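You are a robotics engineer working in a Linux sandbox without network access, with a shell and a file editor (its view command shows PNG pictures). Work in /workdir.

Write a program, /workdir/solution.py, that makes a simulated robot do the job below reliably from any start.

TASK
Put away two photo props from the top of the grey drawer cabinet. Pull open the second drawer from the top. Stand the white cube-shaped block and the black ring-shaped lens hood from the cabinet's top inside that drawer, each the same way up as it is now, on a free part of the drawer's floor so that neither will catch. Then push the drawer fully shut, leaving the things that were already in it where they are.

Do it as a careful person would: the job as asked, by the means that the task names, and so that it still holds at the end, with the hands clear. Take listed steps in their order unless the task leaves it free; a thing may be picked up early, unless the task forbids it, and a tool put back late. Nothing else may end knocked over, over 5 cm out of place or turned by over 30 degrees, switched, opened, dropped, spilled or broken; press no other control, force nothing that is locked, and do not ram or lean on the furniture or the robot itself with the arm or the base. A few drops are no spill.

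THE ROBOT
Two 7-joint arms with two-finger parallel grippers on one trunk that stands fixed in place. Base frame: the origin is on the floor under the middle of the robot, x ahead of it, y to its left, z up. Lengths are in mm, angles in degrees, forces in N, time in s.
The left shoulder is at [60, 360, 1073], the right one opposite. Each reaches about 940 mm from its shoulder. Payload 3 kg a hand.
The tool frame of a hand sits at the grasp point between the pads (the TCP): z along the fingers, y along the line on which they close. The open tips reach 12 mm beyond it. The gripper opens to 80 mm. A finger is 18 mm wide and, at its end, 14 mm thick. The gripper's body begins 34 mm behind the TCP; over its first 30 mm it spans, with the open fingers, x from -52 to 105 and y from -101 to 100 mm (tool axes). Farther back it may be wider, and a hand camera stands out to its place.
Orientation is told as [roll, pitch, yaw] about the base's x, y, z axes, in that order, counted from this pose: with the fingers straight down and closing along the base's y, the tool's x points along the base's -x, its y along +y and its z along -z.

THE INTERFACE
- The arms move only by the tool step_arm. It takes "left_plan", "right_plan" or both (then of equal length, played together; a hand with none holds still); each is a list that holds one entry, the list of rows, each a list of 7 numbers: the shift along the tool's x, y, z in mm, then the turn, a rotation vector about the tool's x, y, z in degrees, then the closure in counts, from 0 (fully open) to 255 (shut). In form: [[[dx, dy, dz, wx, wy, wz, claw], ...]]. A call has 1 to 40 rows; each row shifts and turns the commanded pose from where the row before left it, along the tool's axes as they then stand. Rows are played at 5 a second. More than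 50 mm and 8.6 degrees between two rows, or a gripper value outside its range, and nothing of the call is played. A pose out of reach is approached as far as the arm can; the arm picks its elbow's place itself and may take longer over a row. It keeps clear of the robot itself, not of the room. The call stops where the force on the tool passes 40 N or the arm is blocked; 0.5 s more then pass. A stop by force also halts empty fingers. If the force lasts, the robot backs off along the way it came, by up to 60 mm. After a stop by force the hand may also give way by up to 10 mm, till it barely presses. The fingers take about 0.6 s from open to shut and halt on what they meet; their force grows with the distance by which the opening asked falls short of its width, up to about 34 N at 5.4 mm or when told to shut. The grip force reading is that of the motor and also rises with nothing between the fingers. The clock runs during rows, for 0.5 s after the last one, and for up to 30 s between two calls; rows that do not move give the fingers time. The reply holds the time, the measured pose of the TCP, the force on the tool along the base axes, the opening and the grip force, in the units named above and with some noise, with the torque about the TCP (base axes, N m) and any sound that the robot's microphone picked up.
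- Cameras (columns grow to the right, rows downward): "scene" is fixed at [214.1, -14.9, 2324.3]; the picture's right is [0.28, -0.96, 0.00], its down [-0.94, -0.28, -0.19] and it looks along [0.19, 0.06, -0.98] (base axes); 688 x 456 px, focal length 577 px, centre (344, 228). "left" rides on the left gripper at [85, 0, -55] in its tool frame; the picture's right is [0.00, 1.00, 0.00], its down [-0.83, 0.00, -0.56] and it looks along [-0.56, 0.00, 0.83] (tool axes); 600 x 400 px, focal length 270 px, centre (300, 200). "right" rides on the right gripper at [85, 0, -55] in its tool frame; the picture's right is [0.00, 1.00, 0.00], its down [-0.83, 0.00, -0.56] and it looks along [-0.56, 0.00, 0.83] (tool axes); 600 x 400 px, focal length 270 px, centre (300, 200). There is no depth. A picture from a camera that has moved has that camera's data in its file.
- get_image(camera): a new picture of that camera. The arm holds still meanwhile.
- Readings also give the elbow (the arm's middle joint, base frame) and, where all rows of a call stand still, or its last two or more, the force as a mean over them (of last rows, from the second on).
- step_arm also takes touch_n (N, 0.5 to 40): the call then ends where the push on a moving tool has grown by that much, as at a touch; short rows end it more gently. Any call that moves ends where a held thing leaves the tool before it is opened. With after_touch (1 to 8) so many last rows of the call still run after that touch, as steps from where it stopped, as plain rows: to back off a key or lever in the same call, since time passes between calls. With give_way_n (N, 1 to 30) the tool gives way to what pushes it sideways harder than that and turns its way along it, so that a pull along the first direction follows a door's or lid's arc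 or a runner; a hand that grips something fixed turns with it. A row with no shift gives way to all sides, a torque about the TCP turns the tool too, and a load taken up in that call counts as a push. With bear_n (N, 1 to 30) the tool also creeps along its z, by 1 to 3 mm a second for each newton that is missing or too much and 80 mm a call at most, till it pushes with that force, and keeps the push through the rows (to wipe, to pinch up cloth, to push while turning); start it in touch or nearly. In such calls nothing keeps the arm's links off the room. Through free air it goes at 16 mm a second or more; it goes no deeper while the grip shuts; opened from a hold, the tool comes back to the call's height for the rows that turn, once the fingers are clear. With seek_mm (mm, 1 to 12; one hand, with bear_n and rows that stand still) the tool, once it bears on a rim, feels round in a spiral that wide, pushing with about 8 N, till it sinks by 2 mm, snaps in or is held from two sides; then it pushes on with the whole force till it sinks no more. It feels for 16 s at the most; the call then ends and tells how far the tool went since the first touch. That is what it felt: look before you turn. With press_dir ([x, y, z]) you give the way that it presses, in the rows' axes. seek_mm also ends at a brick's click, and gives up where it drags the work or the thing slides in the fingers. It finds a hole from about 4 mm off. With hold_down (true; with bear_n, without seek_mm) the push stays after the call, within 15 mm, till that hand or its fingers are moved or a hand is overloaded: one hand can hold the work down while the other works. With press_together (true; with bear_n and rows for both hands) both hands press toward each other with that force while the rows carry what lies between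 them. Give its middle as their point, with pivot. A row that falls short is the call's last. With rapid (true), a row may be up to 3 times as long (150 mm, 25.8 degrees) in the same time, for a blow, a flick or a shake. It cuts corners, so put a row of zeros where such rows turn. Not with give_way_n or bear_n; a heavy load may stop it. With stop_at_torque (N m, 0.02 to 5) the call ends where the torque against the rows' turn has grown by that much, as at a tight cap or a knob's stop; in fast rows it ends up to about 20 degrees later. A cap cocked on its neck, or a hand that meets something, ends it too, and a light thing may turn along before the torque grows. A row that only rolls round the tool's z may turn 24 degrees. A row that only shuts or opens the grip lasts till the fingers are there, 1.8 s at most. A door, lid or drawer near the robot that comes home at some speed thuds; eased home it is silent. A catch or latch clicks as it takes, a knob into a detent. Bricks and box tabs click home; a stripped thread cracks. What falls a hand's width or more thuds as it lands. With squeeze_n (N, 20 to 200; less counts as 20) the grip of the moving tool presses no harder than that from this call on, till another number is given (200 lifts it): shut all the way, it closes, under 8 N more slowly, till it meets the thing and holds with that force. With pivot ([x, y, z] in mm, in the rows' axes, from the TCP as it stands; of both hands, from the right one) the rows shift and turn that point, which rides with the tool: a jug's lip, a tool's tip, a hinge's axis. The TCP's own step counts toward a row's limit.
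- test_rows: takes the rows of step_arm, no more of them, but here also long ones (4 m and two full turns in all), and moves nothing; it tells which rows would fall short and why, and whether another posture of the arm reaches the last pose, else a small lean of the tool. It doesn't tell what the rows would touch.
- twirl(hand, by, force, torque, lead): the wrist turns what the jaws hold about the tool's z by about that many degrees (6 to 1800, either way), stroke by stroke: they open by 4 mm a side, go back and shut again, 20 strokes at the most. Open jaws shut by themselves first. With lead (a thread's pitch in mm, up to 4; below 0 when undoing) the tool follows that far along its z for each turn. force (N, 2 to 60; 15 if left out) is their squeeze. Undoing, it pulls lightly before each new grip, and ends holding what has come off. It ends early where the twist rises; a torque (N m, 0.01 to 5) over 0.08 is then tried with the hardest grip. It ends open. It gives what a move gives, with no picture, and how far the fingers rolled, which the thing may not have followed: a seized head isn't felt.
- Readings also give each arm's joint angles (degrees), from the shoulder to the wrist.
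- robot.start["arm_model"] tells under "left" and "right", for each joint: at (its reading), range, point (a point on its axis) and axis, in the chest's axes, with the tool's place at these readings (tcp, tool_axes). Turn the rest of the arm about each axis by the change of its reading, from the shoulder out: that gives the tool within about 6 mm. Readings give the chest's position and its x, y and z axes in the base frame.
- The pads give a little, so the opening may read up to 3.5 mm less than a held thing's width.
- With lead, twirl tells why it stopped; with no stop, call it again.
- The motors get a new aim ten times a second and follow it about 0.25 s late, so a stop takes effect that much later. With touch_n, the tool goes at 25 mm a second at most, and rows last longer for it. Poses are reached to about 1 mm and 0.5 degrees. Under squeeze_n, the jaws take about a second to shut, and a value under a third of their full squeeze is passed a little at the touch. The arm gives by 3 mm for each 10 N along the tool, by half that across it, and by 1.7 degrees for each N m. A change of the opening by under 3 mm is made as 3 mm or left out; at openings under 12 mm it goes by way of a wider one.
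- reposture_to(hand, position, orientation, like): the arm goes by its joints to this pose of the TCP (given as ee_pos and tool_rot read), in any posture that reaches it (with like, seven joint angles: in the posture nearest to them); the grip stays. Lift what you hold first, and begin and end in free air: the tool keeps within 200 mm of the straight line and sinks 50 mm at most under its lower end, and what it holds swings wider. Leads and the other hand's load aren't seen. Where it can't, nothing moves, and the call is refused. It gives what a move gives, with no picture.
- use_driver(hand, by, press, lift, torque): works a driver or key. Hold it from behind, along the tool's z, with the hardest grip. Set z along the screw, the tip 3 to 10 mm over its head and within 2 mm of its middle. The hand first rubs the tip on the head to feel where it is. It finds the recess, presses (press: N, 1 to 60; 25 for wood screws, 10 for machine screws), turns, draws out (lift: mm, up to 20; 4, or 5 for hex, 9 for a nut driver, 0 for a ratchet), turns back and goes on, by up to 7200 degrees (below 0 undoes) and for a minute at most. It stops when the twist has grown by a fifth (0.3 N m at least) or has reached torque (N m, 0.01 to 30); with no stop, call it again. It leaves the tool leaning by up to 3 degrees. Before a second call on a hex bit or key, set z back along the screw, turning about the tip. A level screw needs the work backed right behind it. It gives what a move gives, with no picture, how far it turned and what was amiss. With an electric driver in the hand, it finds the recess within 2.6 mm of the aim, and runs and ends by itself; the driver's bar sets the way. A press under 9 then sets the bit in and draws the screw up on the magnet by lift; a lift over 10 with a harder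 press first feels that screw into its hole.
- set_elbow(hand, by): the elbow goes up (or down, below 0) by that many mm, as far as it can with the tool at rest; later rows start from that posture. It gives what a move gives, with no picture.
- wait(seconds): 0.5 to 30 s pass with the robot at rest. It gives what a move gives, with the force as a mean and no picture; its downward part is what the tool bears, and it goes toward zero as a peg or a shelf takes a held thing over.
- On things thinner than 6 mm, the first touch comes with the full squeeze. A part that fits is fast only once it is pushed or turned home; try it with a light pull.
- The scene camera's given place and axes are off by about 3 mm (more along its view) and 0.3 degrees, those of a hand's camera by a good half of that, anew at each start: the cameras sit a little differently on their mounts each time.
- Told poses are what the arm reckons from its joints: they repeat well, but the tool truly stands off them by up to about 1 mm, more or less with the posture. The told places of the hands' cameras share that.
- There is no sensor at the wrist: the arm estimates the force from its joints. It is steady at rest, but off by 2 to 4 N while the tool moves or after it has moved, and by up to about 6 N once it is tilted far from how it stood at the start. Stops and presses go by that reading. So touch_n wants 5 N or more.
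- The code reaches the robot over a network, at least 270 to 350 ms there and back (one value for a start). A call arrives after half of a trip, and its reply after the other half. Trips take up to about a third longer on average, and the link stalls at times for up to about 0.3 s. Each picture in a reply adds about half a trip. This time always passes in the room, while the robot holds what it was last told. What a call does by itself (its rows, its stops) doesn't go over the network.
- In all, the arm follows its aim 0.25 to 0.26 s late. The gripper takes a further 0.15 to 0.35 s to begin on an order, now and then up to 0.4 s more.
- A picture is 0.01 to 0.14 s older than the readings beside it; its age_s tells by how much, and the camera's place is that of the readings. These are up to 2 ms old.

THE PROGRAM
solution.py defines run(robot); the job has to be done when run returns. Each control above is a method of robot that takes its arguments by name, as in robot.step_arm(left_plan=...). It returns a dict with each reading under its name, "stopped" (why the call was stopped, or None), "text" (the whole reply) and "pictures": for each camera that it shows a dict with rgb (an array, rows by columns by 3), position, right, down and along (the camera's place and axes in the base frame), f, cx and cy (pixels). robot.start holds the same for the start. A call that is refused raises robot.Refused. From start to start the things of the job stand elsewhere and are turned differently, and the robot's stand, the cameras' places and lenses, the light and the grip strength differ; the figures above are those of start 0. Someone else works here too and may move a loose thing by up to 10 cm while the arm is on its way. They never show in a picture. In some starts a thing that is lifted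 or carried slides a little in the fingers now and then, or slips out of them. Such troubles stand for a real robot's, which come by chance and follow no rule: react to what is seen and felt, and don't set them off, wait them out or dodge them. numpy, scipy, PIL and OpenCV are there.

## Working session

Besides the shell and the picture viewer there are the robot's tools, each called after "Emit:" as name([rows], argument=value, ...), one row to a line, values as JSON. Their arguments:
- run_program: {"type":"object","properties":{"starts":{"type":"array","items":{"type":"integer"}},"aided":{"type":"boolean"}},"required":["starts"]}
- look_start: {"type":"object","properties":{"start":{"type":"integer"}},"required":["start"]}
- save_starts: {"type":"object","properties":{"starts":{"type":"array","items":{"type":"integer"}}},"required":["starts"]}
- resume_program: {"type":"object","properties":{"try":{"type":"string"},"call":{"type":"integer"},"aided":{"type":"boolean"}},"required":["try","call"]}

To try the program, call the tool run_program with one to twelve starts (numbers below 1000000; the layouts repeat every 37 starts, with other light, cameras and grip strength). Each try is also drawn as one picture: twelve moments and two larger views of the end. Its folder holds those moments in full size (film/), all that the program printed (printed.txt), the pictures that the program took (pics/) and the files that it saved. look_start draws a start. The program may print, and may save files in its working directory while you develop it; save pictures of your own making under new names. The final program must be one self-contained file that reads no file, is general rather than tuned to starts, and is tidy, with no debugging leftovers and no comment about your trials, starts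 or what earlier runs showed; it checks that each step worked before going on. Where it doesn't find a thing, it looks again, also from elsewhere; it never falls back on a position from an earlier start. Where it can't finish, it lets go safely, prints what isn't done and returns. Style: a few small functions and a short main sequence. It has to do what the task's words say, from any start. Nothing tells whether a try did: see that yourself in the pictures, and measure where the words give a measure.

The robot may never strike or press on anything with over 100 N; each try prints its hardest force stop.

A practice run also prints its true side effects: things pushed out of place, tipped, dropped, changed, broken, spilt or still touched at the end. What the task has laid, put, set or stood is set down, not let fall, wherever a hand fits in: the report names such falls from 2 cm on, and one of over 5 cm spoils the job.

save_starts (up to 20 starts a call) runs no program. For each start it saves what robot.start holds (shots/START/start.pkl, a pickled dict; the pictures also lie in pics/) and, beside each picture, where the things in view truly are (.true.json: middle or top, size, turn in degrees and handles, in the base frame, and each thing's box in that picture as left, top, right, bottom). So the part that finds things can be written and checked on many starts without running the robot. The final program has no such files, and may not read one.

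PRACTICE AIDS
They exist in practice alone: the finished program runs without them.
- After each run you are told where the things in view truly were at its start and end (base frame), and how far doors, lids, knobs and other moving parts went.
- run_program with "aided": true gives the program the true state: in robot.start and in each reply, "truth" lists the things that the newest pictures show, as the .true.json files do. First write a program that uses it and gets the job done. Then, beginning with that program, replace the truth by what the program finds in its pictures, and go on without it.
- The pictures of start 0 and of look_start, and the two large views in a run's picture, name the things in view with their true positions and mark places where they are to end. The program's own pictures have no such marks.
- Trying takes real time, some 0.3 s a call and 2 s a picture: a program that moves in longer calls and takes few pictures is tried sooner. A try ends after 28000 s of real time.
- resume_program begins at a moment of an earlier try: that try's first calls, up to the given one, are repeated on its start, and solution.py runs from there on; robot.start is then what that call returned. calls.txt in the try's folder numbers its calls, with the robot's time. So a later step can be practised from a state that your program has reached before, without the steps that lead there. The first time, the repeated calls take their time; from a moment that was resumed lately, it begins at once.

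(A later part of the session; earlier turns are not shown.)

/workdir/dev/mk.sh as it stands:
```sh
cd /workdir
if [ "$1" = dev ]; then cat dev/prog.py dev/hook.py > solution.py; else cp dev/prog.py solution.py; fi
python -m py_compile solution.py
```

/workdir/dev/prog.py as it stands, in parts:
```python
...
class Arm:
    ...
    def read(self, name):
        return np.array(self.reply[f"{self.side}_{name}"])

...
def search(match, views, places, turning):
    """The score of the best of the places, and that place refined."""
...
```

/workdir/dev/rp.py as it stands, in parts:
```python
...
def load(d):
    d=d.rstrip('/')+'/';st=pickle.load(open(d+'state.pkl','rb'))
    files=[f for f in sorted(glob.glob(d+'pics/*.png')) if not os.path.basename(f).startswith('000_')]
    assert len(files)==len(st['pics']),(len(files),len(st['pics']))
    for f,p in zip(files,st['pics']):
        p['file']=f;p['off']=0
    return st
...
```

```bash
cd /workdir; cat > dev/t39.py <<'E'
import sys,re,glob
import numpy as np
n=0
for d in sorted(glob.glob('runs/*')):
    try: L=open(d+'/log.txt').read().split('\n')
    except Exception: continue
    last={};touched=set();n+=1
    for i,l in enumerate(L):
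        m=re.search(r'> carry \w+ (white block|lens hood)',l)
        if m: touched.add('square' if 'block' in m.group(1) else 'fifty-')
        m=re.search(r'TRUE (square|fifty-).*?\[(.*?)\] yaw (\S+)',l)
        if m:
            p=np.array(m.group(2).split(),float);k=m.group(1)
            if k in last and np.linalg.norm(p-last[k])>12 and k not in touched and i>12: print(d,k,last[k],p,'line',i)
            last[k]=p;touched.discard(k)
print(n)
E
python dev/t39.py | head -60
```

```text
runs/009_start0 fifty- [361.8  18.4 891. ] [-235.4 -174.1  596. ] line 114
runs/009_start0 fifty- [-235.4 -174.1  596. ] [-237.5  192.1  596. ] line 115
runs/009_start0 fifty- [-237.5  192.1  596. ] [361.8  18.4 891. ] line 121
runs/009_start0 fifty- [361.8  18.4 891. ] [-237.5  192.1  596. ] line 122
runs/009_start0 fifty- [-237.5  192.1  596. ] [361.8  18.4 891. ] line 126
runs/009_start0 fifty- [361.8  18.4 891. ] [-237.5  192.1  596. ] line 127
runs/009_start0 fifty- [-237.5  192.1  596. ] [361.8  18.4 891. ] line 135
runs/010_start0 fifty- [361.3  19.5 891. ] [-233.  -174.8  596. ] line 61
runs/010_start0 fifty- [-233.  -174.8  596. ] [-236.6  191.5  596. ] line 62
runs/010_start0 square [ 43.4 199.1 905. ] [ 43.4 199.1 939. ] line 104
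runs/010_start0 square [ 43.4 199.1 939. ] [ 35.7 189.9 905. ] line 110
runs/010_start0 square [ 35.7 191.3 905. ] [ 35.7 191.3 939. ] line 161
runs/010_start0 square [ 35.7 191.3 939. ] [ 35.7 191.3 905. ] line 167
runs/010_start0 square [ 35.7 189.9 905. ] [ 36.4 190.6 940. ] line 410
runs/010_start0 square [ 36.4 190.6 940. ] [-65.9  79.4 662. ] line 414
runs/010_start0 square [-65.9  79.4 662. ] [-64.5  80.8 628. ] line 416
runs/010_start4 fifty- [ 44.3 -72.9 891. ] [-267.9 -168.3  596. ] line 59
runs/010_start4 fifty- [-267.9 -168.3  596. ] [-265.8  197.3  596. ] line 63
runs/010_start4 square [ 49.5 132.1 905. ] [ 50.2 132.8 939. ] line 102
runs/010_start4 square [ 50.2 132.8 939. ] [-71.2  92.5 662. ] line 106
runs/010_start4 square [-71.2  92.5 662. ] [-70.5  91.8 628. ] line 108
runs/010_start4 fifty- [-265.8  197.3  596. ] [ 45.  -73.6 891. ] line 156
runs/010_start4 fifty- [ 45.  -73.6 891. ] [ 45.  -73.6 926. ] line 158
runs/010_start4 fifty- [ 45.  -73.6 926. ] [-173.3   62.6  648. ] line 162
runs/010_start4 fifty- [-173.3   62.6  648. ] [-173.3   62.6  614. ] line 164
runs/010_start4 square [-70.5  91.8 628. ] [219.4  88.5 628. ] line 201
runs/010_start4 fifty- [-173.3   62.6  614. ] [116.6  59.2 614. ] line 202
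runs/010_start4 fifty- [116.6  59.2 614. ] [  22.  -171.6  596. ] line 203
runs/010_start4 fifty- [  22.  -171.6  596. ] [ 23.4 194.7 596. ] line 204
runs/010_start4 square [219.4  88.5 628. ] [318.4  87.3 628. ] line 214
runs/010_start4 fifty- [ 23.4 194.7 596. ] [214.8  57.4 614. ] line 215
runs/010_start4 fifty- [214.8  57.4 614. ] [ 121.  -172.8  596. ] line 216
runs/010_start4 fifty- [ 121.  -172.8  596. ] [122.3 193.5 596. ] line 217
runs/010_start4 fifty- [122.3 193.5 596. ] [224.  58. 614.] line 222
runs/010_start4 fifty- [224.  58. 614.] [ 130.9 -172.9  596. ] line 223
runs/010_start4 fifty- [ 130.9 -172.9  596. ] [132.2 193.4 596. ] line 224
runs/011_start0 square [ 43.3 197.3 905. ] [ 43.3 197.3 939. ] line 95
runs/011_start0 square [ 43.3 197.3 939. ] [-70.9  51.1 662. ] line 100
runs/011_start0 square [-70.9  51.1 662. ] [-70.2  50.4 628. ] line 103
runs/011_start12 square [ 59.9  -9.7 905. ] [ 59.9  -9.7 939. ] line 92
runs/011_start12 square [ 59.9  -9.7 939. ] [-73.7  81.6 662. ] line 97
runs/011_start12 square [-73.   80.9 662. ] [-73.   80.9 628. ] line 101
runs/011_start20 square [ 62.1 -17.5 905. ] [ 62.1 -17.5 939. ] line 91
runs/011_start20 square [ 62.1 -17.5 939. ] [-43.8  71.8 662. ] line 96
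runs/011_start20 square [-43.1  72.5 662. ] [-42.4  73.2 628. ] line 100
runs/011_start25 square [ 197.9 -255.3  905. ] [ 180.2 -251.5  905. ] line 30
runs/011_start25 fifty- [441.   17.7 891. ] [424.8  20.1 891. ] line 31
runs/012_start0 square [ 42.6 199.8 905. ] [ 42.6 199.8 939. ] line 92
runs/012_start0 square [ 42.6 199.8 940. ] [-70.4  51.4 662. ] line 98
runs/012_start0 square [-70.4  51.4 662. ] [-70.4  51.4 628. ] line 101
runs/012_start0 fifty- [361.1  21.1 891. ] [361.1  21.1 925. ] line 153
runs/012_start0 fifty- [361.1  21.1 925. ] [-160.2   41.7  642. ] line 158
runs/012_start0 fifty- [-160.2   41.7  642. ] [-160.2   41.7  614. ] line 161
runs/012_start0 square [-70.4  51.4 628. ] [186.9  52.8 628. ] line 214
runs/012_start0 fifty- [-160.2   41.7  614. ] [ 97.2  43.1 614. ] line 215
runs/012_start0 square [186.9  52.8 628. ] [289.5  54.  628. ] line 225
runs/012_start0 fifty- [ 97.2  43.1 614. ] [199.7  42.9 614. ] line 226
runs/012_start12 square [ 59.2  -8.9 905. ] [ 59.2  -8.9 939. ] line 91
runs/012_start12 square [ 59.2  -8.9 939. ] [-74.7  82.  663. ] line 96
runs/012_start12 square [-74.7  82.  662. ] [-74.   81.3 628. ] line 100Traceback (most recent call last):
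  File "/workdir/dev/t39.py", line 14, in <module>
    if k in last and np.linalg.norm(p-last[k])>12 and k not in touched and i>12: print(d,k,last[k],p,'line',i)
                                                                                 ~~~~~^^^^^^^^^^^^^^^^^^^^^^^^
BrokenPipeError: [Errno 32] Broken pipe
```

```bash
cd /workdir; cat > dev/t39.py <<'E'
import sys,re,glob,pickle
import numpy as np
n=0
for d in sorted(glob.glob('runs/*')):
    if d<'runs/016': continue
    try: st=pickle.load(open(d+'/state.pkl','rb'))
    except Exception: continue
    if not st.get('pics'): continue
    n+=1;inv=np.linalg.inv(st['frame'])
    names=set().union(*[p['all'] for p in st['pics']])
    for name in names:
        if 'drawer' in name: continue
        last=None
        for p in st['pics']:
            t=p['all'].get(name)
            if not t or 'centre' not in t: continue
            c=(inv@np.r_[t['centre'],1])[:3]
            if last is not None and c[2]>860 and last[2]>860 and np.linalg.norm(c-last)>12: print(d[5:],name[:14],last.round(),c.round(),p['n'],p['by'][-4:])
            last=c
print(n)
E
python dev/t39.py | cut -c1-200 | head -70
```

```text
016_start1 short spare di [ 178. -144.  887.] [ 384. -143.  887.] 34 ['take', 'g', 'look_again', 'look']
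016_start1 short spare di [ 384. -143.  887.] [ 178. -144.  887.] 47 ['g', 'survey', 'look_from', 'look']
016_start1 short spare di [ 178. -144.  887.] [ 384. -143.  887.] 57 ['take', 'g', 'look_again', 'look']
016_start1 short spare di [ 384. -143.  887.] [ 178. -144.  887.] 68 ['g', 'survey', 'look_from', 'look']
016_start1 square display [  57. -175.  905.] [ 71.   3. 905.] 47 ['g', 'survey', 'look_from', 'look']
016_start1 pen [451. 227. 945.] [480. 178. 945.] 57 ['take', 'g', 'look_again', 'look']
016_start1 pen [480. 178. 945.] [451. 227. 945.] 78 ['take', 'g', 'look_again', 'look']
016_start1 pencil [451. 174. 959.] [483. 230. 959.] 78 ['take', 'g', 'look_again', 'look']
016_start10 short spare di [ 178. -147.  887.] [ 383. -146.  887.] 34 ['take', 'g', 'look_again', 'look']
016_start10 short spare di [ 383. -146.  887.] [ 178. -147.  887.] 45 ['g', 'survey', 'look_from', 'look']
016_start11 short spare di [ 178. -146.  887.] [ 383. -145.  887.] 37 ['take', 'g', 'look_again', 'look']
016_start11 short spare di [ 383. -145.  887.] [ 178. -146.  887.] 47 ['g', 'survey', 'look_from', 'look']
016_start11 pen [453. 226. 945.] [481. 176. 945.] 37 ['take', 'g', 'look_again', 'look']
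016_start13 short spare di [ 180. -144.  887.] [ 386. -143.  887.] 34 ['take', 'g', 'look_again', 'look']
016_start13 short spare di [ 386. -143.  887.] [ 180. -144.  887.] 40 ['g', 'survey', 'look_from', 'look']
016_start13 short spare di [ 180. -144.  887.] [ 386. -143.  887.] 50 ['take', 'g', 'look_again', 'look']
016_start13 short spare di [ 386. -143.  887.] [ 180. -144.  887.] 61 ['g', 'survey', 'look_from', 'look']
016_start13 short spare di [ 180. -144.  887.] [ 386. -143.  887.] 71 ['take', 'g', 'look_again', 'look']
016_start13 short spare di [ 386. -143.  887.] [ 180. -144.  887.] 82 ['g', 'survey', 'look_from', 'look']
016_start13 short spare di [ 180. -144.  887.] [ 386. -143.  887.] 92 ['take', 'g', 'look_again', 'look']
016_start13 short spare di [ 386. -143.  887.] [ 180. -144.  887.] 103 ['g', 'survey', 'look_from', 'look']
016_start13 square display [ 136. -263.  905.] [257.  33. 906.] 61 ['g', 'survey', 'look_from', 'look']
016_start13 pen [483. 178. 945.] [454. 227. 945.] 61 ['g', 'survey', 'look_from', 'look']
016_start2 fifty-five mil [283.  -7. 891.] [213.   3. 891.] 65 ['g', 'survey', 'look_from', 'look']
016_start2 short spare di [ 179. -145.  887.] [ 385. -143.  887.] 34 ['take', 'g', 'look_again', 'look']
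016_start2 short spare di [ 385. -143.  887.] [ 179. -145.  887.] 45 ['g', 'survey', 'look_from', 'look']
016_start2 short spare di [ 179. -145.  887.] [ 385. -143.  887.] 75 ['take', 'g', 'look_again', 'look']
016_start2 short spare di [ 385. -143.  887.] [ 179. -145.  887.] 86 ['g', 'survey', 'look_from', 'look']
016_start20 short spare di [ 177. -143.  887.] [ 383. -143.  887.] 34 ['take', 'g', 'look_again', 'look']
016_start20 short spare di [ 383. -143.  887.] [ 177. -143.  887.] 45 ['g', 'survey', 'look_from', 'look']
016_start20 pen [439. 203. 945.] [453. 227. 945.] 55 ['take', 'g', 'look_again', 'look']
016_start20 pencil [452. 175. 959.] [484. 229. 959.] 55 ['take', 'g', 'look_again', 'look']
016_start3 short spare di [ 177. -145.  887.] [ 383. -144.  887.] 34 ['take', 'g', 'look_again', 'look']
016_start3 short spare di [ 383. -144.  887.] [ 177. -145.  887.] 45 ['g', 'survey', 'look_from', 'look']
016_start3 short spare di [ 177. -145.  887.] [ 383. -144.  887.] 55 ['take', 'g', 'look_again', 'look']
016_start3 short spare di [ 383. -144.  887.] [ 177. -145.  887.] 66 ['g', 'survey', 'look_from', 'look']
016_start3 pencil [450. 174. 959.] [481. 229. 959.] 55 ['take', 'g', 'look_again', 'look']
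016_start5 short spare di [ 179. -145.  887.] [ 384. -144.  887.] 35 ['take', 'g', 'look_again', 'look']
016_start5 short spare di [ 384. -144.  887.] [ 179. -145.  887.] 46 ['g', 'survey', 'look_from', 'look']
016_start5 pen [439. 203. 945.] [452. 226. 945.] 56 ['take', 'g', 'look_again', 'look']
016_start5 pencil [452. 174. 959.] [483. 230. 959.] 56 ['take', 'g', 'look_again', 'look']
016_start6 short spare di [ 176. -147.  887.] [ 382. -148.  887.] 34 ['take', 'g', 'look_again', 'look']
016_start6 short spare di [ 382. -148.  887.] [ 176. -147.  887.] 45 ['g', 'survey', 'look_from', 'look']
016_start6 pen [454. 221. 945.] [483. 172. 945.] 34 ['take', 'g', 'look_again', 'look']
016_start6 pen [483. 172. 945.] [454. 221. 945.] 55 ['take', 'g', 'look_again', 'look']
016_start6 pencil [484. 224. 959.] [453. 169. 959.] 45 ['g', 'survey', 'look_from', 'look']
016_start6 pencil [453. 169. 959.] [484. 224. 959.] 55 ['take', 'g', 'look_again', 'look']
016_start7 short spare di [ 179. -146.  887.] [ 385. -144.  887.] 34 ['take', 'g', 'look_again', 'look']
016_start7 short spare di [ 385. -144.  887.] [ 179. -146.  887.] 45 ['g', 'survey', 'look_from', 'look']
016_start7 pen [452. 226. 945.] [481. 177. 945.] 55 ['take', 'g', 'look_again', 'look']
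016_start8 short spare di [ 179. -148.  887.] [ 384. -147.  887.] 34 ['take', 'g', 'look_again', 'look']
016_start8 short spare di [ 384. -147.  887.] [ 179. -148.  887.] 44 ['g', 'survey', 'look_from', 'look']
016_start9 short spare di [ 176. -144.  887.] [ 382. -144.  887.] 36 ['take', 'g', 'look_again', 'look']
016_start9 short spare di [ 382. -144.  887.] [ 176. -144.  887.] 47 ['g', 'survey', 'look_from', 'look']
016_start9 pen [481. 176. 945.] [452. 225. 945.] 36 ['take', 'g', 'look_again', 'look']
017_start11 short spare di [ 177. -147.  887.] [ 383. -147.  887.] 41 ['take', 'g', 'look_again', 'look']
017_start11 short spare di [ 383. -147.  887.] [ 177. -147.  887.] 52 ['g', 'survey', 'look_from', 'look']
017_start11 pen [453. 224. 945.] [481. 174. 945.] 41 ['take', 'g', 'look_again', 'look']
017_start11 pen [481. 174. 945.] [453. 224. 945.] 62 ['take', 'g', 'look_again', 'look']
017_start11 pencil [452. 171. 959.] [484. 227. 959.] 62 ['take', 'g', 'look_again', 'look']
017_start14 short spare di [ 178. -145.  887.] [ 384. -144.  887.] 41 ['take', 'g', 'look_again', 'look']
017_start14 short spare di [ 384. -144.  887.] [ 178. -145.  887.] 52 ['g', 'survey', 'look_from', 'look']
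017_start14 pen [452. 227. 945.] [440. 203. 945.] 62 ['take', 'g', 'look_again', 'look']
017_start15 pen [479. 176. 945.] [450. 225. 945.] 62 ['take', 'g', 'look_again', 'look']
017_start16 short spare di [ 178. -145.  887.] [ 384. -144.  887.] 59 ['take', 'g', 'look_again', 'look']
017_start16 short spare di [ 384. -144.  887.] [ 178. -145.  887.] 70 ['g', 'survey', 'look_from', 'look']
017_start16 pen [480. 178. 945.] [452. 227. 945.] 59 ['take', 'g', 'look_again', 'look']
017_start17 fifty-five mil [339. 147. 891.] [189. 112. 893.] 69 ['g', 'survey', 'look_from', 'look']
017_start17 short spare di [ 180. -148.  887.] [ 386. -146.  887.] 38 ['take', 'g', 'look_again', 'look']
017_start17 short spare di [ 386. -146.  887.] [ 180. -148.  887.] 49 ['g', 'survey', 'look_from', 'look']Traceback (most recent call last):
  File "/workdir/dev/t39.py", line 18, in <module>
    if last is not None and c[2]>860 and last[2]>860 and np.linalg.norm(c-last)>12: print(d[5:],name[:14],last.round(),c.round(),p['n'],p['by'][-4:])
                                                                                    ~~~~~^^^^^^^^^^^^^^^^^^^^^^^^^^^^^^^^^^^^^^^^^^^^^^^^^^^^^^^^^^^^
BrokenPipeError: [Errno 32] Broken pipe
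```

```bash
cd /workdir; python dev/t39.py | grep -E "square|fifty-five|grey|pot|^[0-9]+$" | cut -c1-90 | while read l; do d=${l%% *}; echo "$l | $(tr '\n' ';' < runs/$d/printed.txt 2>/dev/null | cut -c1-70)"; done
```

```text
016_start1 square display [  57. -175.  905.] [ 71.   3. 905.] 47 ['g', 'survey', 'look_fr | 
016_start13 square display [ 136. -263.  905.] [257.  33. 906.] 61 ['g', 'survey', 'look_f | white block: it is no longer where it was seen;
016_start2 fifty-five mil [283.  -7. 891.] [213.   3. 891.] 65 ['g', 'survey', 'look_from' | lens hood: stopped in row 7 (left hand): the held thing left the tool;
017_start17 fifty-five mil [339. 147. 891.] [189. 112. 893.] 69 ['g', 'survey', 'look_from | lens hood: it slipped out of the fingers;
017_start18 square display [  59. -187.  905.] [ 81.  79. 906.] 51 ['g', 'survey', 'look_f | 
017_start21 fifty-five mil [437. -24. 891.] [330.  30. 891.] 70 ['g', 'survey', 'look_from | 
017_start24 square display [ 63. 144. 905.] [ 59. 128. 905.] 48 ['g', 'survey', 'look_from | white block: it slipped out of the fingers;
019_start419 fifty-five mil [452.  49. 891.] [306. 106. 892.] 72 ['g', 'survey', 'look_fro | 
019_start457 square display [ 131. -265.  905.] [241.  34. 906.] 73 ['g', 'survey', 'look_ | white block: there is no clear way to carry it;white block: stopped in
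020_start457 square display [ 131. -264.  905.] [256.  32. 906.] 51 ['g', 'survey', 'look_ | 
020_start55 square display [  60. -189.  905.] [ 79.  78. 906.] 53 ['g', 'survey', 'look_f | 
020_start62 square display [ 180. -253.  905.] [ 81.   5. 905.] 49 ['g', 'survey', 'look_f | 
021_start124 square display [ 134. -263.  905.] [254.  33. 906.] 65 ['g', 'survey', 'look_ | white block: it is no longer where it was seen;lens hood: it is no lon
021_start87 square display [ 134. -263.  905.] [254.  32. 906.] 65 ['g', 'survey', 'look_f | white block: it is no longer where it was seen;white block: it slipped
021_start87 square display [254.  32. 906.] [298.  71. 906.] 85 ['g', 'survey', 'look_from | white block: it is no longer where it was seen;white block: it slipped
021_start94 fifty-five mil [292.   5. 891.] [216.  25. 892.] 101 ['g', 'survey', 'look_fro | white block: it is no longer where it was seen;lens hood: it is no lon
022_start124 square display [ 134. -263.  905.] [256.   7. 905.] 60 ['g', 'survey', 'look_ | drawer: stopped in row 2 (left hand): the force on the tool changed by
022_start610 square display [  60. -188.  905.] [ 82.  80. 906.] 51 ['g', 'survey', 'look_ | 
022_start761 fifty-five mil [435. -26. 891.] [330.  32. 891.] 70 ['g', 'survey', 'look_fro | 
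022_start802 square display [ 183. -253.  905.] [ 77.   4. 905.] 49 ['g', 'survey', 'look_ | 
027_start35 fifty-five mil [423.  15. 891.] [306. 105. 893.] 76 ['g', 'survey', 'look_from | 
027_start72 fifty-five mil [421.  14. 891.] [436.  22. 891.] 75 ['g', 'survey', 'look_from | lens hood: it slipped out of the fingers;
027_start72 fifty-five mil [436.  22. 891.] [306. 105. 892.] 97 ['g', 'survey', 'look_from | lens hood: it slipped out of the fingers;
028_start1004 square display [ 41.  41. 905.] [ 57.  98. 905.] 49 ['g', 'survey', 'look_fr | white block: it slipped out of the fingers;
028_start1025 fifty-five mil [414.  91. 891.] [305. 154. 892.] 70 ['g', 'survey', 'look_fr | 
028_start1027 square display [  51. -157.  905.] [ 77.   3. 905.] 51 ['g', 'survey', 'look | 
028_start1028 square display [ 49. 135. 905.] [ 61. 128. 905.] 59 ['g', 'survey', 'look_fr | drawer: stopped in row 2 (left hand): the force on the tool passed its
028_start1034 fifty-five mil [423.  16. 891.] [231.  54. 893.] 76 ['g', 'survey', 'look_fr | 
028_start1035 square display [  46. -207.  905.] [ 80. 105. 906.] 51 ['g', 'survey', 'look | 
029_start2016 square display [  58. -188.  905.] [ 81.  81. 906.] 51 ['g', 'survey', 'look | 
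029_start2023 square display [ 182. -252.  905.] [ 81.   6. 905.] 49 ['g', 'survey', 'look | white block: it slipped out of the fingers;Not done: standing the prop
029_start2026 square display [  51. -157.  905.] [ 82.   5. 905.] 51 ['g', 'survey', 'look | 
101 | bash: runs/101/printed.txt: No such file or directory
```

```bash
cd /workdir; grep -l "^drawer:" runs/02*/printed.txt; for d in 029_start2011 028_start1028 022_start124; do echo == $d; grep "^drawer" runs/$d/printed.txt | cut -c1-250; grep -n -E "#[0-9]+ step_arm" runs/$d/log.txt | sed -n 5,16p | cut -c1-260; done
```

```text
runs/022_start124/printed.txt
runs/022_start785/printed.txt
runs/022_start83/printed.txt
runs/025_start32/printed.txt
runs/028_start1028/printed.txt
== 029_start2011
30:     #10 step_arm l 5  t 21.3 [-33.3   6.6 640.1] F [-1.9, -4.9, -2.5] gap 33.2 0.2 q [ 70  74 -38 101 -70  32  74]  
31:     #11 step_arm l 7 {'touch_n': 9} t 23.7 [ -2.5   0.1 625.5] F [-1.3, -1.6, -2.3] gap 33.2 0.1 q [ 66  78 -38  96 -71  30  74]  
32:     #12 step_arm l 2 {'give_way_n': 4, 'squeeze_n': 20} t 25.4 [ -2.9  -0.  625.6] F [-1.6, -1.7, -2.3] gap 12.0 22.2 q [ 66  78 -38  96 -71  30  74]  
37:         #13 step_arm l 8 {'give_way_n': 8, 'touch_n': 30} t 30.7 [-109.     0.8  625.8] F [-2.3, 1.3, -1.8] gap 12.0 22.3 q [ 74  73 -32 100 -65  40  71]  
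40:       #14 step_arm l 2  t 32.8 [-109.     0.8  625.9] F [-3.3, -3.3, -1.9] gap 16.8 0.1 q [ 74  73 -32 100 -65  40  71]  
41:       #15 step_arm l 3  t 34.3 [-111.8   -0.4  626.9] F [-1.1, 0.4, -0.4] gap 16.8 0.1 q [ 66  66 -30 104 -67  22  69]  
42:       #16 step_arm l 2 {'give_way_n': 4, 'squeeze_n': 20} t 35.7 [-110.8   -0.7  627.7] F [-0.6, -0.2, -0.1] gap 11.8 21.7 q [ 66  66 -30 104 -67  23  69] stopped in row 1 (left hand): the force on the tool passed its limit at 40 N (the readings are from a
46:       #18 step_arm l 21 {'give_way_n': 8, 'touch_n': 30} t 48.7 [-402.9    1.   627.8] F [-4.1, 7.0, 2.0] gap 11.8 22.3 q [ 78  64 -10  92 -50  52  65]  
51:     #19 step_arm l 2  t 50.6 [-402.9    1.   627.8] F [-1.1, 0.0, -1.0] gap 32.8 0.0 q [ 78  64 -10  92 -50  52  65]  
52:     #20 step_arm l 2  t 51.9 [-429.7    5.2  650.6] F [0.5, -0.7, -0.7] gap 32.8 0.0 q [ 80  61  -8  94 -49  54  64]  
53:     #21 step_arm l 6  t 54.0 [-439.5    5.2  780.2] F [-1.0, -1.4, -0.4] gap 32.8 0.1 q [ 80  44  -7 104 -47  60  59]  
54:     #22 step_arm l 2  t 56.1 [-439.6    4.9  780.3] F [-0.7, -0.4, -1.2] gap 79.6 0.1 q [ 80  44  -7 104 -47  61  59]  
== 028_start1028
drawer: stopped in row 2 (left hand): the force on the tool passed its limit at 40 N (the readings are from after the stop); the commanded pose is now the measured one
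30:     #10 step_arm l 5  t 19.8 [-34.8   5.6 640.9] F [-1.0, 1.3, -1.0] gap 32.4 0.0 q [ 68  76 -36  92 -64  34  66]  
31:     #11 step_arm l 8 {'touch_n': 9} t 22.3 [ -1.3   0.5 626. ] F [-1.0, 0.8, 0.6] gap 32.4 0.0 q [ 64  80 -37  87 -64  33  65]  
32:     #12 step_arm l 2 {'give_way_n': 4, 'squeeze_n': 20} t 25.2 [ -2.1   0.7 625. ] F [-1.6, -0.2, 0.1] gap 11.7 18.8 q [ 64  80 -37  87 -64  33  65]  
37:         #13 step_arm l 8 {'give_way_n': 8, 'touch_n': 30} t 26.9 [ -3.2   1.1 625.2] F [3.5, 2.3, -0.2] gap 11.7 18.9 q [ 64  80 -37  87 -64  34  65] stopped in row 2 (left hand): the force on the tool passed its limit at 40 N (the readings are from after 
43:     #14 step_arm l 2  t 28.5 [ -6.2   0.9 625.4] F [0.8, 1.6, -0.1] gap 32.7 0.0 q [ 64  80 -37  87 -63  34  65]  
44:     #15 step_arm l 2  t 29.7 [-37.    7.4 640.3] F [0.2, 1.1, -0.7] gap 32.7 0.1 q [ 68  76 -36  92 -63  35  66]  
45:     #16 step_arm l 5  t 31.5 [-127.5    7.2  690.6] F [0.4, 0.7, -0.6] gap 32.7 0.0 q [ 76  66 -33 100 -60  42  63]  
46:     #17 step_arm l 2  t 33.6 [-127.5    7.2  690.4] F [0.1, 0.8, -0.6] gap 79.8 0.1 q [ 76  66 -33 100 -60  42  63]  
49:     #18 step_arm l 14  t 37.2 [-82.4   0.1 912.5] F [-0.9, -0.8, -0.3] gap 79.8 0.1 q [ 46  26 -17 109   4  45  73]  
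55:     #20 step_arm l 14  t 41.4 [-133.     0.5  686. ] F [-0.4, 1.1, 0.1] gap 79.8 0.0 q [ 76  67 -33  98 -60  42  62]  
56:     #21 step_arm l 5  t 43.3 [-34.4   6.6 640.3] F [-0.5, 0.9, -0.9] gap 49.8 0.1 q [ 67  76 -36  92 -64  34  66]  
57:     #22 step_arm l 8 {'touch_n': 9} t 45.8 [ -3.2   0.3 625.3] F [-1.1, 0.7, -1.4] gap 31.8 0.1 q [ 63  80 -37  87 -64  33  65]  
== 022_start124
drawer: stopped in row 2 (left hand): the force on the tool changed by as much as was asked; the commanded pose now lies on the row's line, as far along as the tool got
30:     #10 step_arm l 5  t 19.0 [-34.9   6.6 641.1] F [-0.9, 0.3, -0.1] gap 33.4 0.0 q [ 71  74 -38 102 -71  32  75]  
31:     #11 step_arm l 8 {'touch_n': 9} t 21.5 [ -1.3   0.5 624.7] F [-0.4, -3.2, 0.9] gap 33.4 0.0 q [ 67  78 -38  96 -72  30  74]  
32:     #12 step_arm l 2 {'give_way_n': 4, 'squeeze_n': 20} t 23.5 [ -1.3   0.5 624.9] F [-0.6, -2.9, 0.8] gap 11.9 19.0 q [ 67  78 -38  96 -72  30  75]  
37:         #13 step_arm l 8 {'give_way_n': 8, 'touch_n': 20} t 25.1 [ -2.    0.7 625.1] F [1.5, 2.2, 1.6] gap 11.9 18.8 q [ 67  77 -38  96 -71  31  74] stopped in row 2 (left hand): the force on the tool changed by as much as was asked; the commanded pose now
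42:     #14 step_arm l 2  t 26.8 [ -4.3   0.6 625.2] F [-0.9, -0.9, 0.1] gap 33.0 0.1 q [ 67  77 -38  97 -71  31  74]  
43:     #15 step_arm l 2  t 28.1 [-35.7   6.3 639.7] F [0.1, -0.9, -0.3] gap 33.0 0.0 q [ 70  73 -37 101 -71  33  74]  
44:     #16 step_arm l 5  t 29.9 [-125.     6.1  690.3] F [-1.1, 0.3, -1.4] gap 33.0 0.0 q [ 78  62 -34 109 -66  40  70]  
45:     #17 step_arm l 2  t 31.8 [-125.     6.1  690. ] F [-1.3, 0.4, -1.4] gap 79.6 0.0 q [ 78  62 -34 109 -66  40  70]  
48:     #18 step_arm l 14  t 35.5 [-81.5   0.3 912.4] F [-0.4, 0.8, -1.3] gap 79.6 0.0 q [ 46  19 -18 119   2  41  72]  
54:     #20 step_arm l 14  t 39.8 [-133.2    0.3  686.3] F [-0.6, 0.9, 1.2] gap 79.6 0.0 q [ 78  63 -33 108 -65  41  69]  
55:     #21 step_arm l 5  t 41.6 [-34.6   5.7 639.7] F [0.2, 1.4, -0.3] gap 32.6 0.4 q [ 70  73 -37 101 -72  32  75]  
56:     #22 step_arm l 7 {'touch_n': 9} t 43.8 [ -3.2  -0.3 625.5] F [-1.8, -1.8, -1.8] gap 32.6 0.1 q [ 66  77 -38  97 -72  31  75]  
```

```bash
cd /workdir; sh dev/mk.sh; cmp solution.py dev/prog.py && echo same; awk 'length>120' solution.py | wc -l; python -m pyflakes solution.py 2>&1 | head; grep -n -i -E "open\(|pickle|truth|start [0-9]|layout|trial" solution.py
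```

```text
same
0
python3.13: No module named pyflakes
```

Emit:
run_program(starts=[3000,3001,3002,3003,3004,3005,3006,3007,3008,3009,3010,3011])

```text
start 3000: the program ran to its end; ended at 252 s after 98 calls; force stops 0; side effects: none; picture: runs/030_start3000/film.png
truly, at the start (base frame, mm): second gear cabinet drawer middle [911.0, 275.0, 609.0], slid to 0.0 (shut 0.0, open 445.0); square display block middle [867.0, 51.0, 905.0], turned -150.0 degrees; fifty-five millimetre lens hood middle [897.0, 239.0, 891.0], turned -163.0 degrees; grey card middle [803.0, 336.0, 871.0], turned -51.0 degrees; pen middle [917.0, 564.0, 945.0], turned 46.0 degrees
truly, at the end (base frame, mm): second gear cabinet drawer middle [911.0, 275.0, 609.0], slid to 0.0 (shut 0.0, open 445.0)
truly, parts that move: second gear cabinet drawer slides from 0 (shut) to 445 (open) mm: 0 at the start, 0 to 398.5 on the way, 0 at the end; top gear cabinet drawer slides from 0 (shut) to 445 (open) mm: 0 at the start, 0 to 0 on the way, 0 at the end; third gear cabinet drawer slides from 0 (shut) to 445 (open) mm: 0 at the start, 0 to 0 on the way, 0 at the end; bottom gear cabinet drawer slides from 0 (shut) to 445 (open) mm: 0 at the start, 0 to 0 on the way, 0 at the end

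start 3001: the program ran to its end; ended at 268 s after 98 calls; force stops 0; side effects: none; picture: runs/030_start3001/film.png
truly, at the start (base frame, mm): second gear cabinet drawer middle [841.0, 275.0, 609.0], slid to 0.0 (shut 0.0, open 445.0); square display block middle [620.0, 238.0, 905.0], turned 73.0 degrees; fifty-five millimetre lens hood middle [764.0, 91.0, 891.0], turned -82.0 degrees; grey card middle [732.0, 336.0, 871.0], turned -51.0 degrees
truly, at the end (base frame, mm): second gear cabinet drawer middle [841.0, 275.0, 609.0], slid to -0.0 (shut 0.0, open 445.0)
truly, parts that move: second gear cabinet drawer slides from 0 (shut) to 445 (open) mm: 0 at the start, 0 to 397.8 on the way, -0 at the end; top gear cabinet drawer slides from 0 (shut) to 445 (open) mm: 0 at the start, 0 to 0 on the way, 0 at the end; third gear cabinet drawer slides from 0 (shut) to 445 (open) mm: 0 at the start, 0 to 0 on the way, 0 at the end; bottom gear cabinet drawer slides from 0 (shut) to 445 (open) mm: 0 at the start, 0 to 0 on the way, 0 at the end

start 3002: the program ran to its end; ended at 247 s after 99 calls; force stops 0; side effects: none; picture: runs/030_start3002/film.png
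truly, at the start (base frame, mm): second gear cabinet drawer middle [841.0, 205.0, 609.0], slid to 0.0 (shut 0.0, open 445.0); square display block middle [680.0, 98.0, 905.0], turned 14.0 degrees; fifty-five millimetre lens hood middle [887.0, 322.0, 891.0], turned -29.0 degrees; grey card middle [732.0, 265.0, 871.0], turned -51.0 degrees; pen middle [846.0, 494.0, 945.0], turned 46.0 degrees; pencil middle [875.0, 482.0, 959.0], turned 105.0 degrees; pen middle [839.0, 519.0, 945.0], turned -16.0 degrees; pencil middle [858.0, 544.0, 959.0], turned -74.0 degrees; pen middle [894.0, 505.0, 945.0], turned 163.0 degrees; pen pot middle [867.0, 513.0, 919.0], turned -135.0 degrees; marker pen middle [880.0, 523.0, 941.0], turned -28.0 degrees; top gear cabinet drawer middle [841.0, 205.0, 744.0], slid to 0.0 (shut 0.0, open 445.0)
truly, at the end (base frame, mm): second gear cabinet drawer middle [841.0, 205.0, 609.0], slid to -0.0 (shut 0.0, open 445.0)
truly, parts that move: second gear cabinet drawer slides from 0 (shut) to 445 (open) mm: 0 at the start, 0 to 390.1 on the way, -0 at the end; top gear cabinet drawer slides from 0 (shut) to 445 (open) mm: 0 at the start, 0 to 0 on the way, 0 at the end; third gear cabinet drawer slides from 0 (shut) to 445 (open) mm: 0 at the start, 0 to 0 on the way, 0 at the end; bottom gear cabinet drawer slides from 0 (shut) to 445 (open) mm: 0 at the start, 0 to 0 on the way, 0 at the end

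start 3003: the program ran to its end; ended at 244 s after 98 calls; force stops 0; side effects: none; picture: runs/030_start3003/film.png
truly, at the start (base frame, mm): second gear cabinet drawer middle [805.0, 311.0, 609.0], slid to 0.0 (shut 0.0, open 445.0); square display block middle [592.0, 270.0, 905.0], turned 38.0 degrees; fifty-five millimetre lens hood middle [950.0, 431.0, 891.0], turned 166.0 degrees; grey card middle [696.0, 371.0, 871.0], turned -51.0 degrees
truly, at the end (base frame, mm): second gear cabinet drawer middle [805.0, 311.0, 609.0], slid to -0.0 (shut 0.0, open 445.0)
truly, parts that move: second gear cabinet drawer slides from 0 (shut) to 445 (open) mm: 0 at the start, 0 to 399.1 on the way, -0 at the end; top gear cabinet drawer slides from 0 (shut) to 445 (open) mm: 0 at the start, 0 to 0 on the way, 0 at the end; third gear cabinet drawer slides from 0 (shut) to 445 (open) mm: 0 at the start, 0 to 0 on the way, 0 at the end; bottom gear cabinet drawer slides from 0 (shut) to 445 (open) mm: 0 at the start, 0 to 0 on the way, 0 at the end

start 3004: the program ran to its end; ended at 249 s after 98 calls; force stops 0; side effects: none; picture: runs/030_start3004/film.png
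truly, at the start (base frame, mm): second gear cabinet drawer middle [841.0, 346.0, 609.0], slid to 0.0 (shut 0.0, open 445.0); square display block middle [897.0, 358.0, 905.0], turned -127.0 degrees; fifty-five millimetre lens hood middle [821.0, 520.0, 891.0], turned 48.0 degrees; grey card middle [732.0, 407.0, 871.0], turned -51.0 degrees
truly, at the end (base frame, mm): second gear cabinet drawer middle [841.0, 346.0, 609.0], slid to -0.0 (shut 0.0, open 445.0)
truly, parts that move: second gear cabinet drawer slides from 0 (shut) to 445 (open) mm: 0 at the start, 0 to 397.8 on the way, -0 at the end; top gear cabinet drawer slides from 0 (shut) to 445 (open) mm: 0 at the start, 0 to 0 on the way, 0 at the end; third gear cabinet drawer slides from 0 (shut) to 445 (open) mm: 0 at the start, 0 to 0 on the way, 0 at the end; bottom gear cabinet drawer slides from 0 (shut) to 445 (open) mm: 0 at the start, 0 to 0 on the way, 0 at the end

start 3005: the program ran to its end; ended at 296 s after 118 calls; force stops 0; side effects: none; picture: runs/030_start3005/film.png
truly, at the start (base frame, mm): second gear cabinet drawer middle [841.0, 275.0, 609.0], slid to 0.0 (shut 0.0, open 445.0); square display block middle [660.0, 197.0, 905.0], turned -73.0 degrees; fifty-five millimetre lens hood middle [931.0, 439.0, 891.0], turned 78.0 degrees; grey card middle [732.0, 336.0, 871.0], turned -51.0 degrees
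truly, at the end (base frame, mm): second gear cabinet drawer middle [841.0, 275.0, 609.0], slid to -0.0 (shut 0.0, open 445.0)
truly, parts that move: second gear cabinet drawer slides from 0 (shut) to 445 (open) mm: 0 at the start, 0 to 397.7 on the way, -0 at the end; top gear cabinet drawer slides from 0 (shut) to 445 (open) mm: 0 at the start, 0 to 0 on the way, 0 at the end; third gear cabinet drawer slides from 0 (shut) to 445 (open) mm: 0 at the start, 0 to 0 on the way, 0 at the end; bottom gear cabinet drawer slides from 0 (shut) to 445 (open) mm: 0 at the start, 0 to 0 on the way, 0 at the end
white block: it slipped out of the fingers

start 3006: the program ran to its end; ended at 253 s after 99 calls; force stops 0; side effects: none; picture: runs/030_start3006/film.png
truly, at the start (base frame, mm): second gear cabinet drawer middle [805.0, 311.0, 609.0], slid to 0.0 (shut 0.0, open 445.0); square display block middle [776.0, 248.0, 905.0], turned -122.0 degrees; fifty-five millimetre lens hood middle [860.0, 431.0, 891.0], turned 122.0 degrees; grey card middle [696.0, 371.0, 871.0], turned -51.0 degrees; short spare divider middle [871.0, 169.0, 887.0], turned 52.0 degrees
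truly, at the end (base frame, mm): second gear cabinet drawer middle [805.0, 311.0, 609.0], slid to -0.0 (shut 0.0, open 445.0)
truly, parts that move: second gear cabinet drawer slides from 0 (shut) to 445 (open) mm: 0 at the start, 0 to 399.9 on the way, -0 at the end; top gear cabinet drawer slides from 0 (shut) to 445 (open) mm: 0 at the start, 0 to 0 on the way, 0 at the end; third gear cabinet drawer slides from 0 (shut) to 445 (open) mm: 0 at the start, 0 to 0 on the way, 0 at the end; bottom gear cabinet drawer slides from 0 (shut) to 445 (open) mm: 0 at the start, 0 to 0 on the way, 0 at the end

start 3007: the program ran to its end; ended at 241 s after 98 calls; force stops 0; side effects: none; picture: runs/030_start3007/film.png
truly, at the start (base frame, mm): second gear cabinet drawer middle [841.0, 275.0, 609.0], slid to 0.0 (shut 0.0, open 445.0); square display block middle [802.0, 48.0, 905.0], turned 146.0 degrees; fifty-five millimetre lens hood middle [835.0, 463.0, 891.0], turned -38.0 degrees; grey card middle [732.0, 336.0, 871.0], turned -51.0 degrees; boxed flash middle [484.0, 739.0, 1177.0], turned -42.0 degrees
truly, at the end (base frame, mm): second gear cabinet drawer middle [841.0, 275.0, 609.0], slid to -0.0 (shut 0.0, open 445.0)
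truly, parts that move: second gear cabinet drawer slides from 0 (shut) to 445 (open) mm: 0 at the start, 0 to 398.4 on the way, -0 at the end; top gear cabinet drawer slides from 0 (shut) to 445 (open) mm: 0 at the start, 0 to 0 on the way, 0 at the end; third gear cabinet drawer slides from 0 (shut) to 445 (open) mm: 0 at the start, 0 to 0 on the way, 0 at the end; bottom gear cabinet drawer slides from 0 (shut) to 445 (open) mm: 0 at the start, 0 to 0 on the way, 0 at the end

start 3008: the program ran to its end; ended at 244 s after 101 calls; force stops 0; side effects: none; picture: runs/030_start3008/film.png
truly, at the start (base frame, mm): second gear cabinet drawer middle [805.0, 240.0, 609.0], slid to 0.0 (shut 0.0, open 445.0); square display block middle [597.0, 192.0, 905.0], turned 123.0 degrees; fifty-five millimetre lens hood middle [854.0, 277.0, 891.0], turned 45.0 degrees; grey card middle [696.0, 301.0, 871.0], turned -51.0 degrees; pen middle [811.0, 529.0, 945.0], turned 46.0 degrees; pencil middle [840.0, 517.0, 959.0], turned 105.0 degrees; short spare divider middle [871.0, 98.0, 887.0], turned 52.0 degrees; pen middle [803.0, 555.0, 945.0], turned -16.0 degrees; pen middle [858.0, 540.0, 945.0], turned 163.0 degrees; pencil middle [823.0, 579.0, 959.0], turned -74.0 degrees; top gear cabinet drawer middle [805.0, 240.0, 744.0], slid to 0.0 (shut 0.0, open 445.0)
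truly, at the end (base frame, mm): second gear cabinet drawer middle [805.0, 240.0, 609.0], slid to -0.0 (shut 0.0, open 445.0)
truly, parts that move: second gear cabinet drawer slides from 0 (shut) to 445 (open) mm: 0 at the start, 0 to 369.4 on the way, -0 at the end; top gear cabinet drawer slides from 0 (shut) to 445 (open) mm: 0 at the start, 0 to 0 on the way, 0 at the end; third gear cabinet drawer slides from 0 (shut) to 445 (open) mm: 0 at the start, 0 to 0 on the way, 0 at the end; bottom gear cabinet drawer slides from 0 (shut) to 445 (open) mm: 0 at the start, 0 to 0 on the way, 0 at the end

start 3009: the program ran to its end; ended at 305 s after 119 calls; force stops 0; side effects: none; picture: runs/030_start3009/film.png
truly, at the start (base frame, mm): second gear cabinet drawer middle [841.0, 275.0, 609.0], slid to 0.0 (shut 0.0, open 445.0); square display block middle [726.0, 145.0, 905.0], turned -85.0 degrees; fifty-five millimetre lens hood middle [963.0, 463.0, 891.0], turned 55.0 degrees; grey card middle [732.0, 336.0, 871.0], turned -51.0 degrees
truly, at the end (base frame, mm): second gear cabinet drawer middle [841.0, 275.0, 609.0], slid to -0.0 (shut 0.0, open 445.0)
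truly, parts that move: second gear cabinet drawer slides from 0 (shut) to 445 (open) mm: 0 at the start, 0 to 399 on the way, -0 at the end; top gear cabinet drawer slides from 0 (shut) to 445 (open) mm: 0 at the start, 0 to 0 on the way, 0 at the end; third gear cabinet drawer slides from 0 (shut) to 445 (open) mm: 0 at the start, 0 to 0 on the way, 0 at the end; bottom gear cabinet drawer slides from 0 (shut) to 445 (open) mm: 0 at the start, 0 to 0 on the way, 0 at the end

start 3010: the program ran to its end; ended at 309 s after 119 calls; force stops 0; side effects: none; picture: runs/030_start3010/film.png
truly, at the start (base frame, mm): second gear cabinet drawer middle [805.0, 310.0, 609.0], slid to 0.0 (shut 0.0, open 445.0); square display block middle [923.0, 54.0, 905.0], turned -119.0 degrees; fifty-five millimetre lens hood middle [751.0, 238.0, 891.0], turned 71.0 degrees; grey card middle [697.0, 371.0, 871.0], turned -51.0 degrees
truly, at the end (base frame, mm): second gear cabinet drawer middle [805.0, 310.0, 609.0], slid to 0.0 (shut 0.0, open 445.0)
truly, parts that move: second gear cabinet drawer slides from 0 (shut) to 445 (open) mm: 0 at the start, 0 to 397.1 on the way, 0 at the end; top gear cabinet drawer slides from 0 (shut) to 445 (open) mm: 0 at the start, 0 to 0 on the way, 0 at the end; third gear cabinet drawer slides from 0 (shut) to 445 (open) mm: 0 at the start, 0 to 0 on the way, 0 at the end; bottom gear cabinet drawer slides from 0 (shut) to 445 (open) mm: 0 at the start, 0 to 0 on the way, 0 at the end

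start 3011: the program ran to its end; ended at 247 s after 101 calls; force stops 0; side effects: none; picture: runs/030_start3011/film.png
truly, at the start (base frame, mm): second gear cabinet drawer middle [805.0, 240.0, 609.0], slid to 0.0 (shut 0.0, open 445.0); square display block middle [848.0, -43.0, 905.0], turned -127.0 degrees; fifty-five millimetre lens hood middle [929.0, 359.0, 891.0], turned 28.0 degrees; grey card middle [696.0, 301.0, 871.0], turned -51.0 degrees
truly, at the end (base frame, mm): second gear cabinet drawer middle [805.0, 240.0, 609.0], slid to -0.0 (shut 0.0, open 445.0)
truly, parts that move: second gear cabinet drawer slides from 0 (shut) to 445 (open) mm: 0 at the start, 0 to 370.1 on the way, -0 at the end; top gear cabinet drawer slides from 0 (shut) to 445 (open) mm: 0 at the start, 0 to 0 on the way, 0 at the end; third gear cabinet drawer slides from 0 (shut) to 445 (open) mm: 0 at the start, 0 to 0 on the way, 0 at the end; bottom gear cabinet drawer slides from 0 (shut) to 445 (open) mm: 0 at the start, 0 to 0 on the way, 0 at the end
```

```bash
cd /workdir; cat > dev/chk.py <<'E'
# montage of the last look into the drawer of each run
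import sys,glob,cv2,numpy as np
ims=[]
for d in sys.argv[1:]:
    f=sorted(glob.glob(d+'/pics/*_left.png'))
    im=cv2.imread(f[-6] if len(f)>6 else f[-1])[0:290,110:530]
    cv2.putText(im,d.split('start')[1],(4,18),0,0.6,(0,0,255),2);ims.append(im)
while len(ims)%4: ims.append(ims[0]*0)
cv2.imwrite('/tmp/chk.png',np.vstack([np.hstack(ims[i:i+4]) for i in range(0,len(ims),4)]))
E
python dev/chk.py runs/030_start*
```

```text
(no output)
```

View /tmp/chk.png

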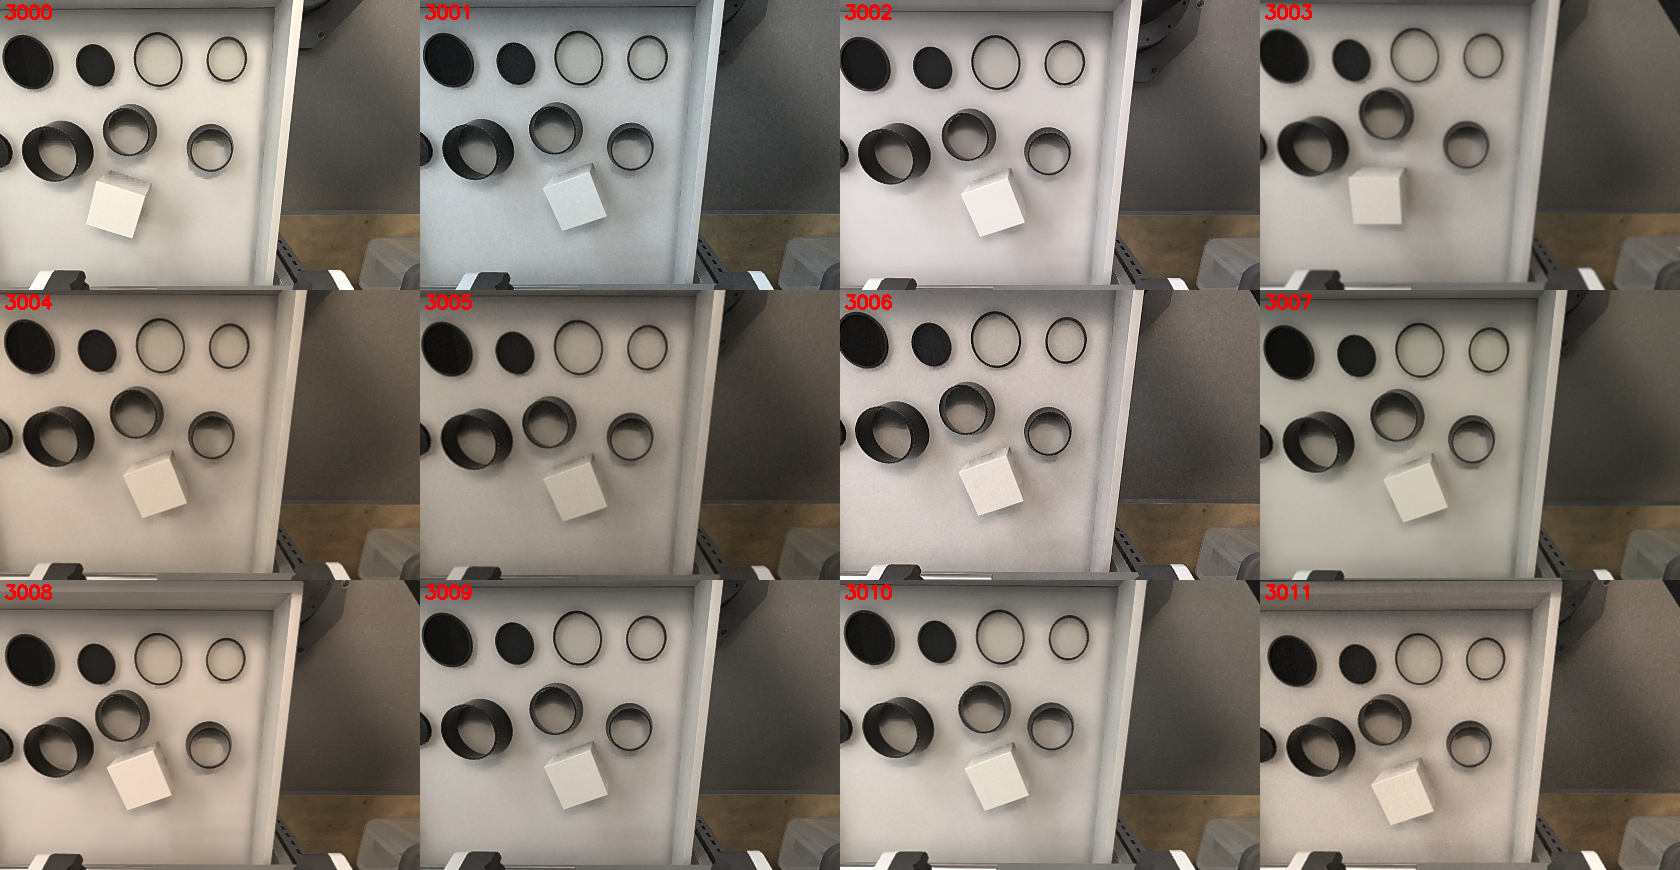

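```bash
cd /workdir; grep -n -i -B2 -A4 "left the tool" runs/030_start3005/calls.txt | cut -c1-260; python - <<'E'
import glob,cv2,numpy as np
f=sorted(glob.glob('/workdir/runs/030_start3005/pics/*_left.png'));print([x[-12:-9] for x in f])
ims=[cv2.imread(f[i]) for i in (6,8,12,13)]
cv2.imwrite('/tmp/s.png',np.vstack([np.hstack(ims[:2]),np.hstack(ims[2:])]))
E
```

```text
['000', '005', '007', '010', '033', '038', '040', '043', '046', '051', '064', '066', '068', '071', '076', '089', '091', '094', '096', '101', '114', '116', '119', '121', '125', '144']
```

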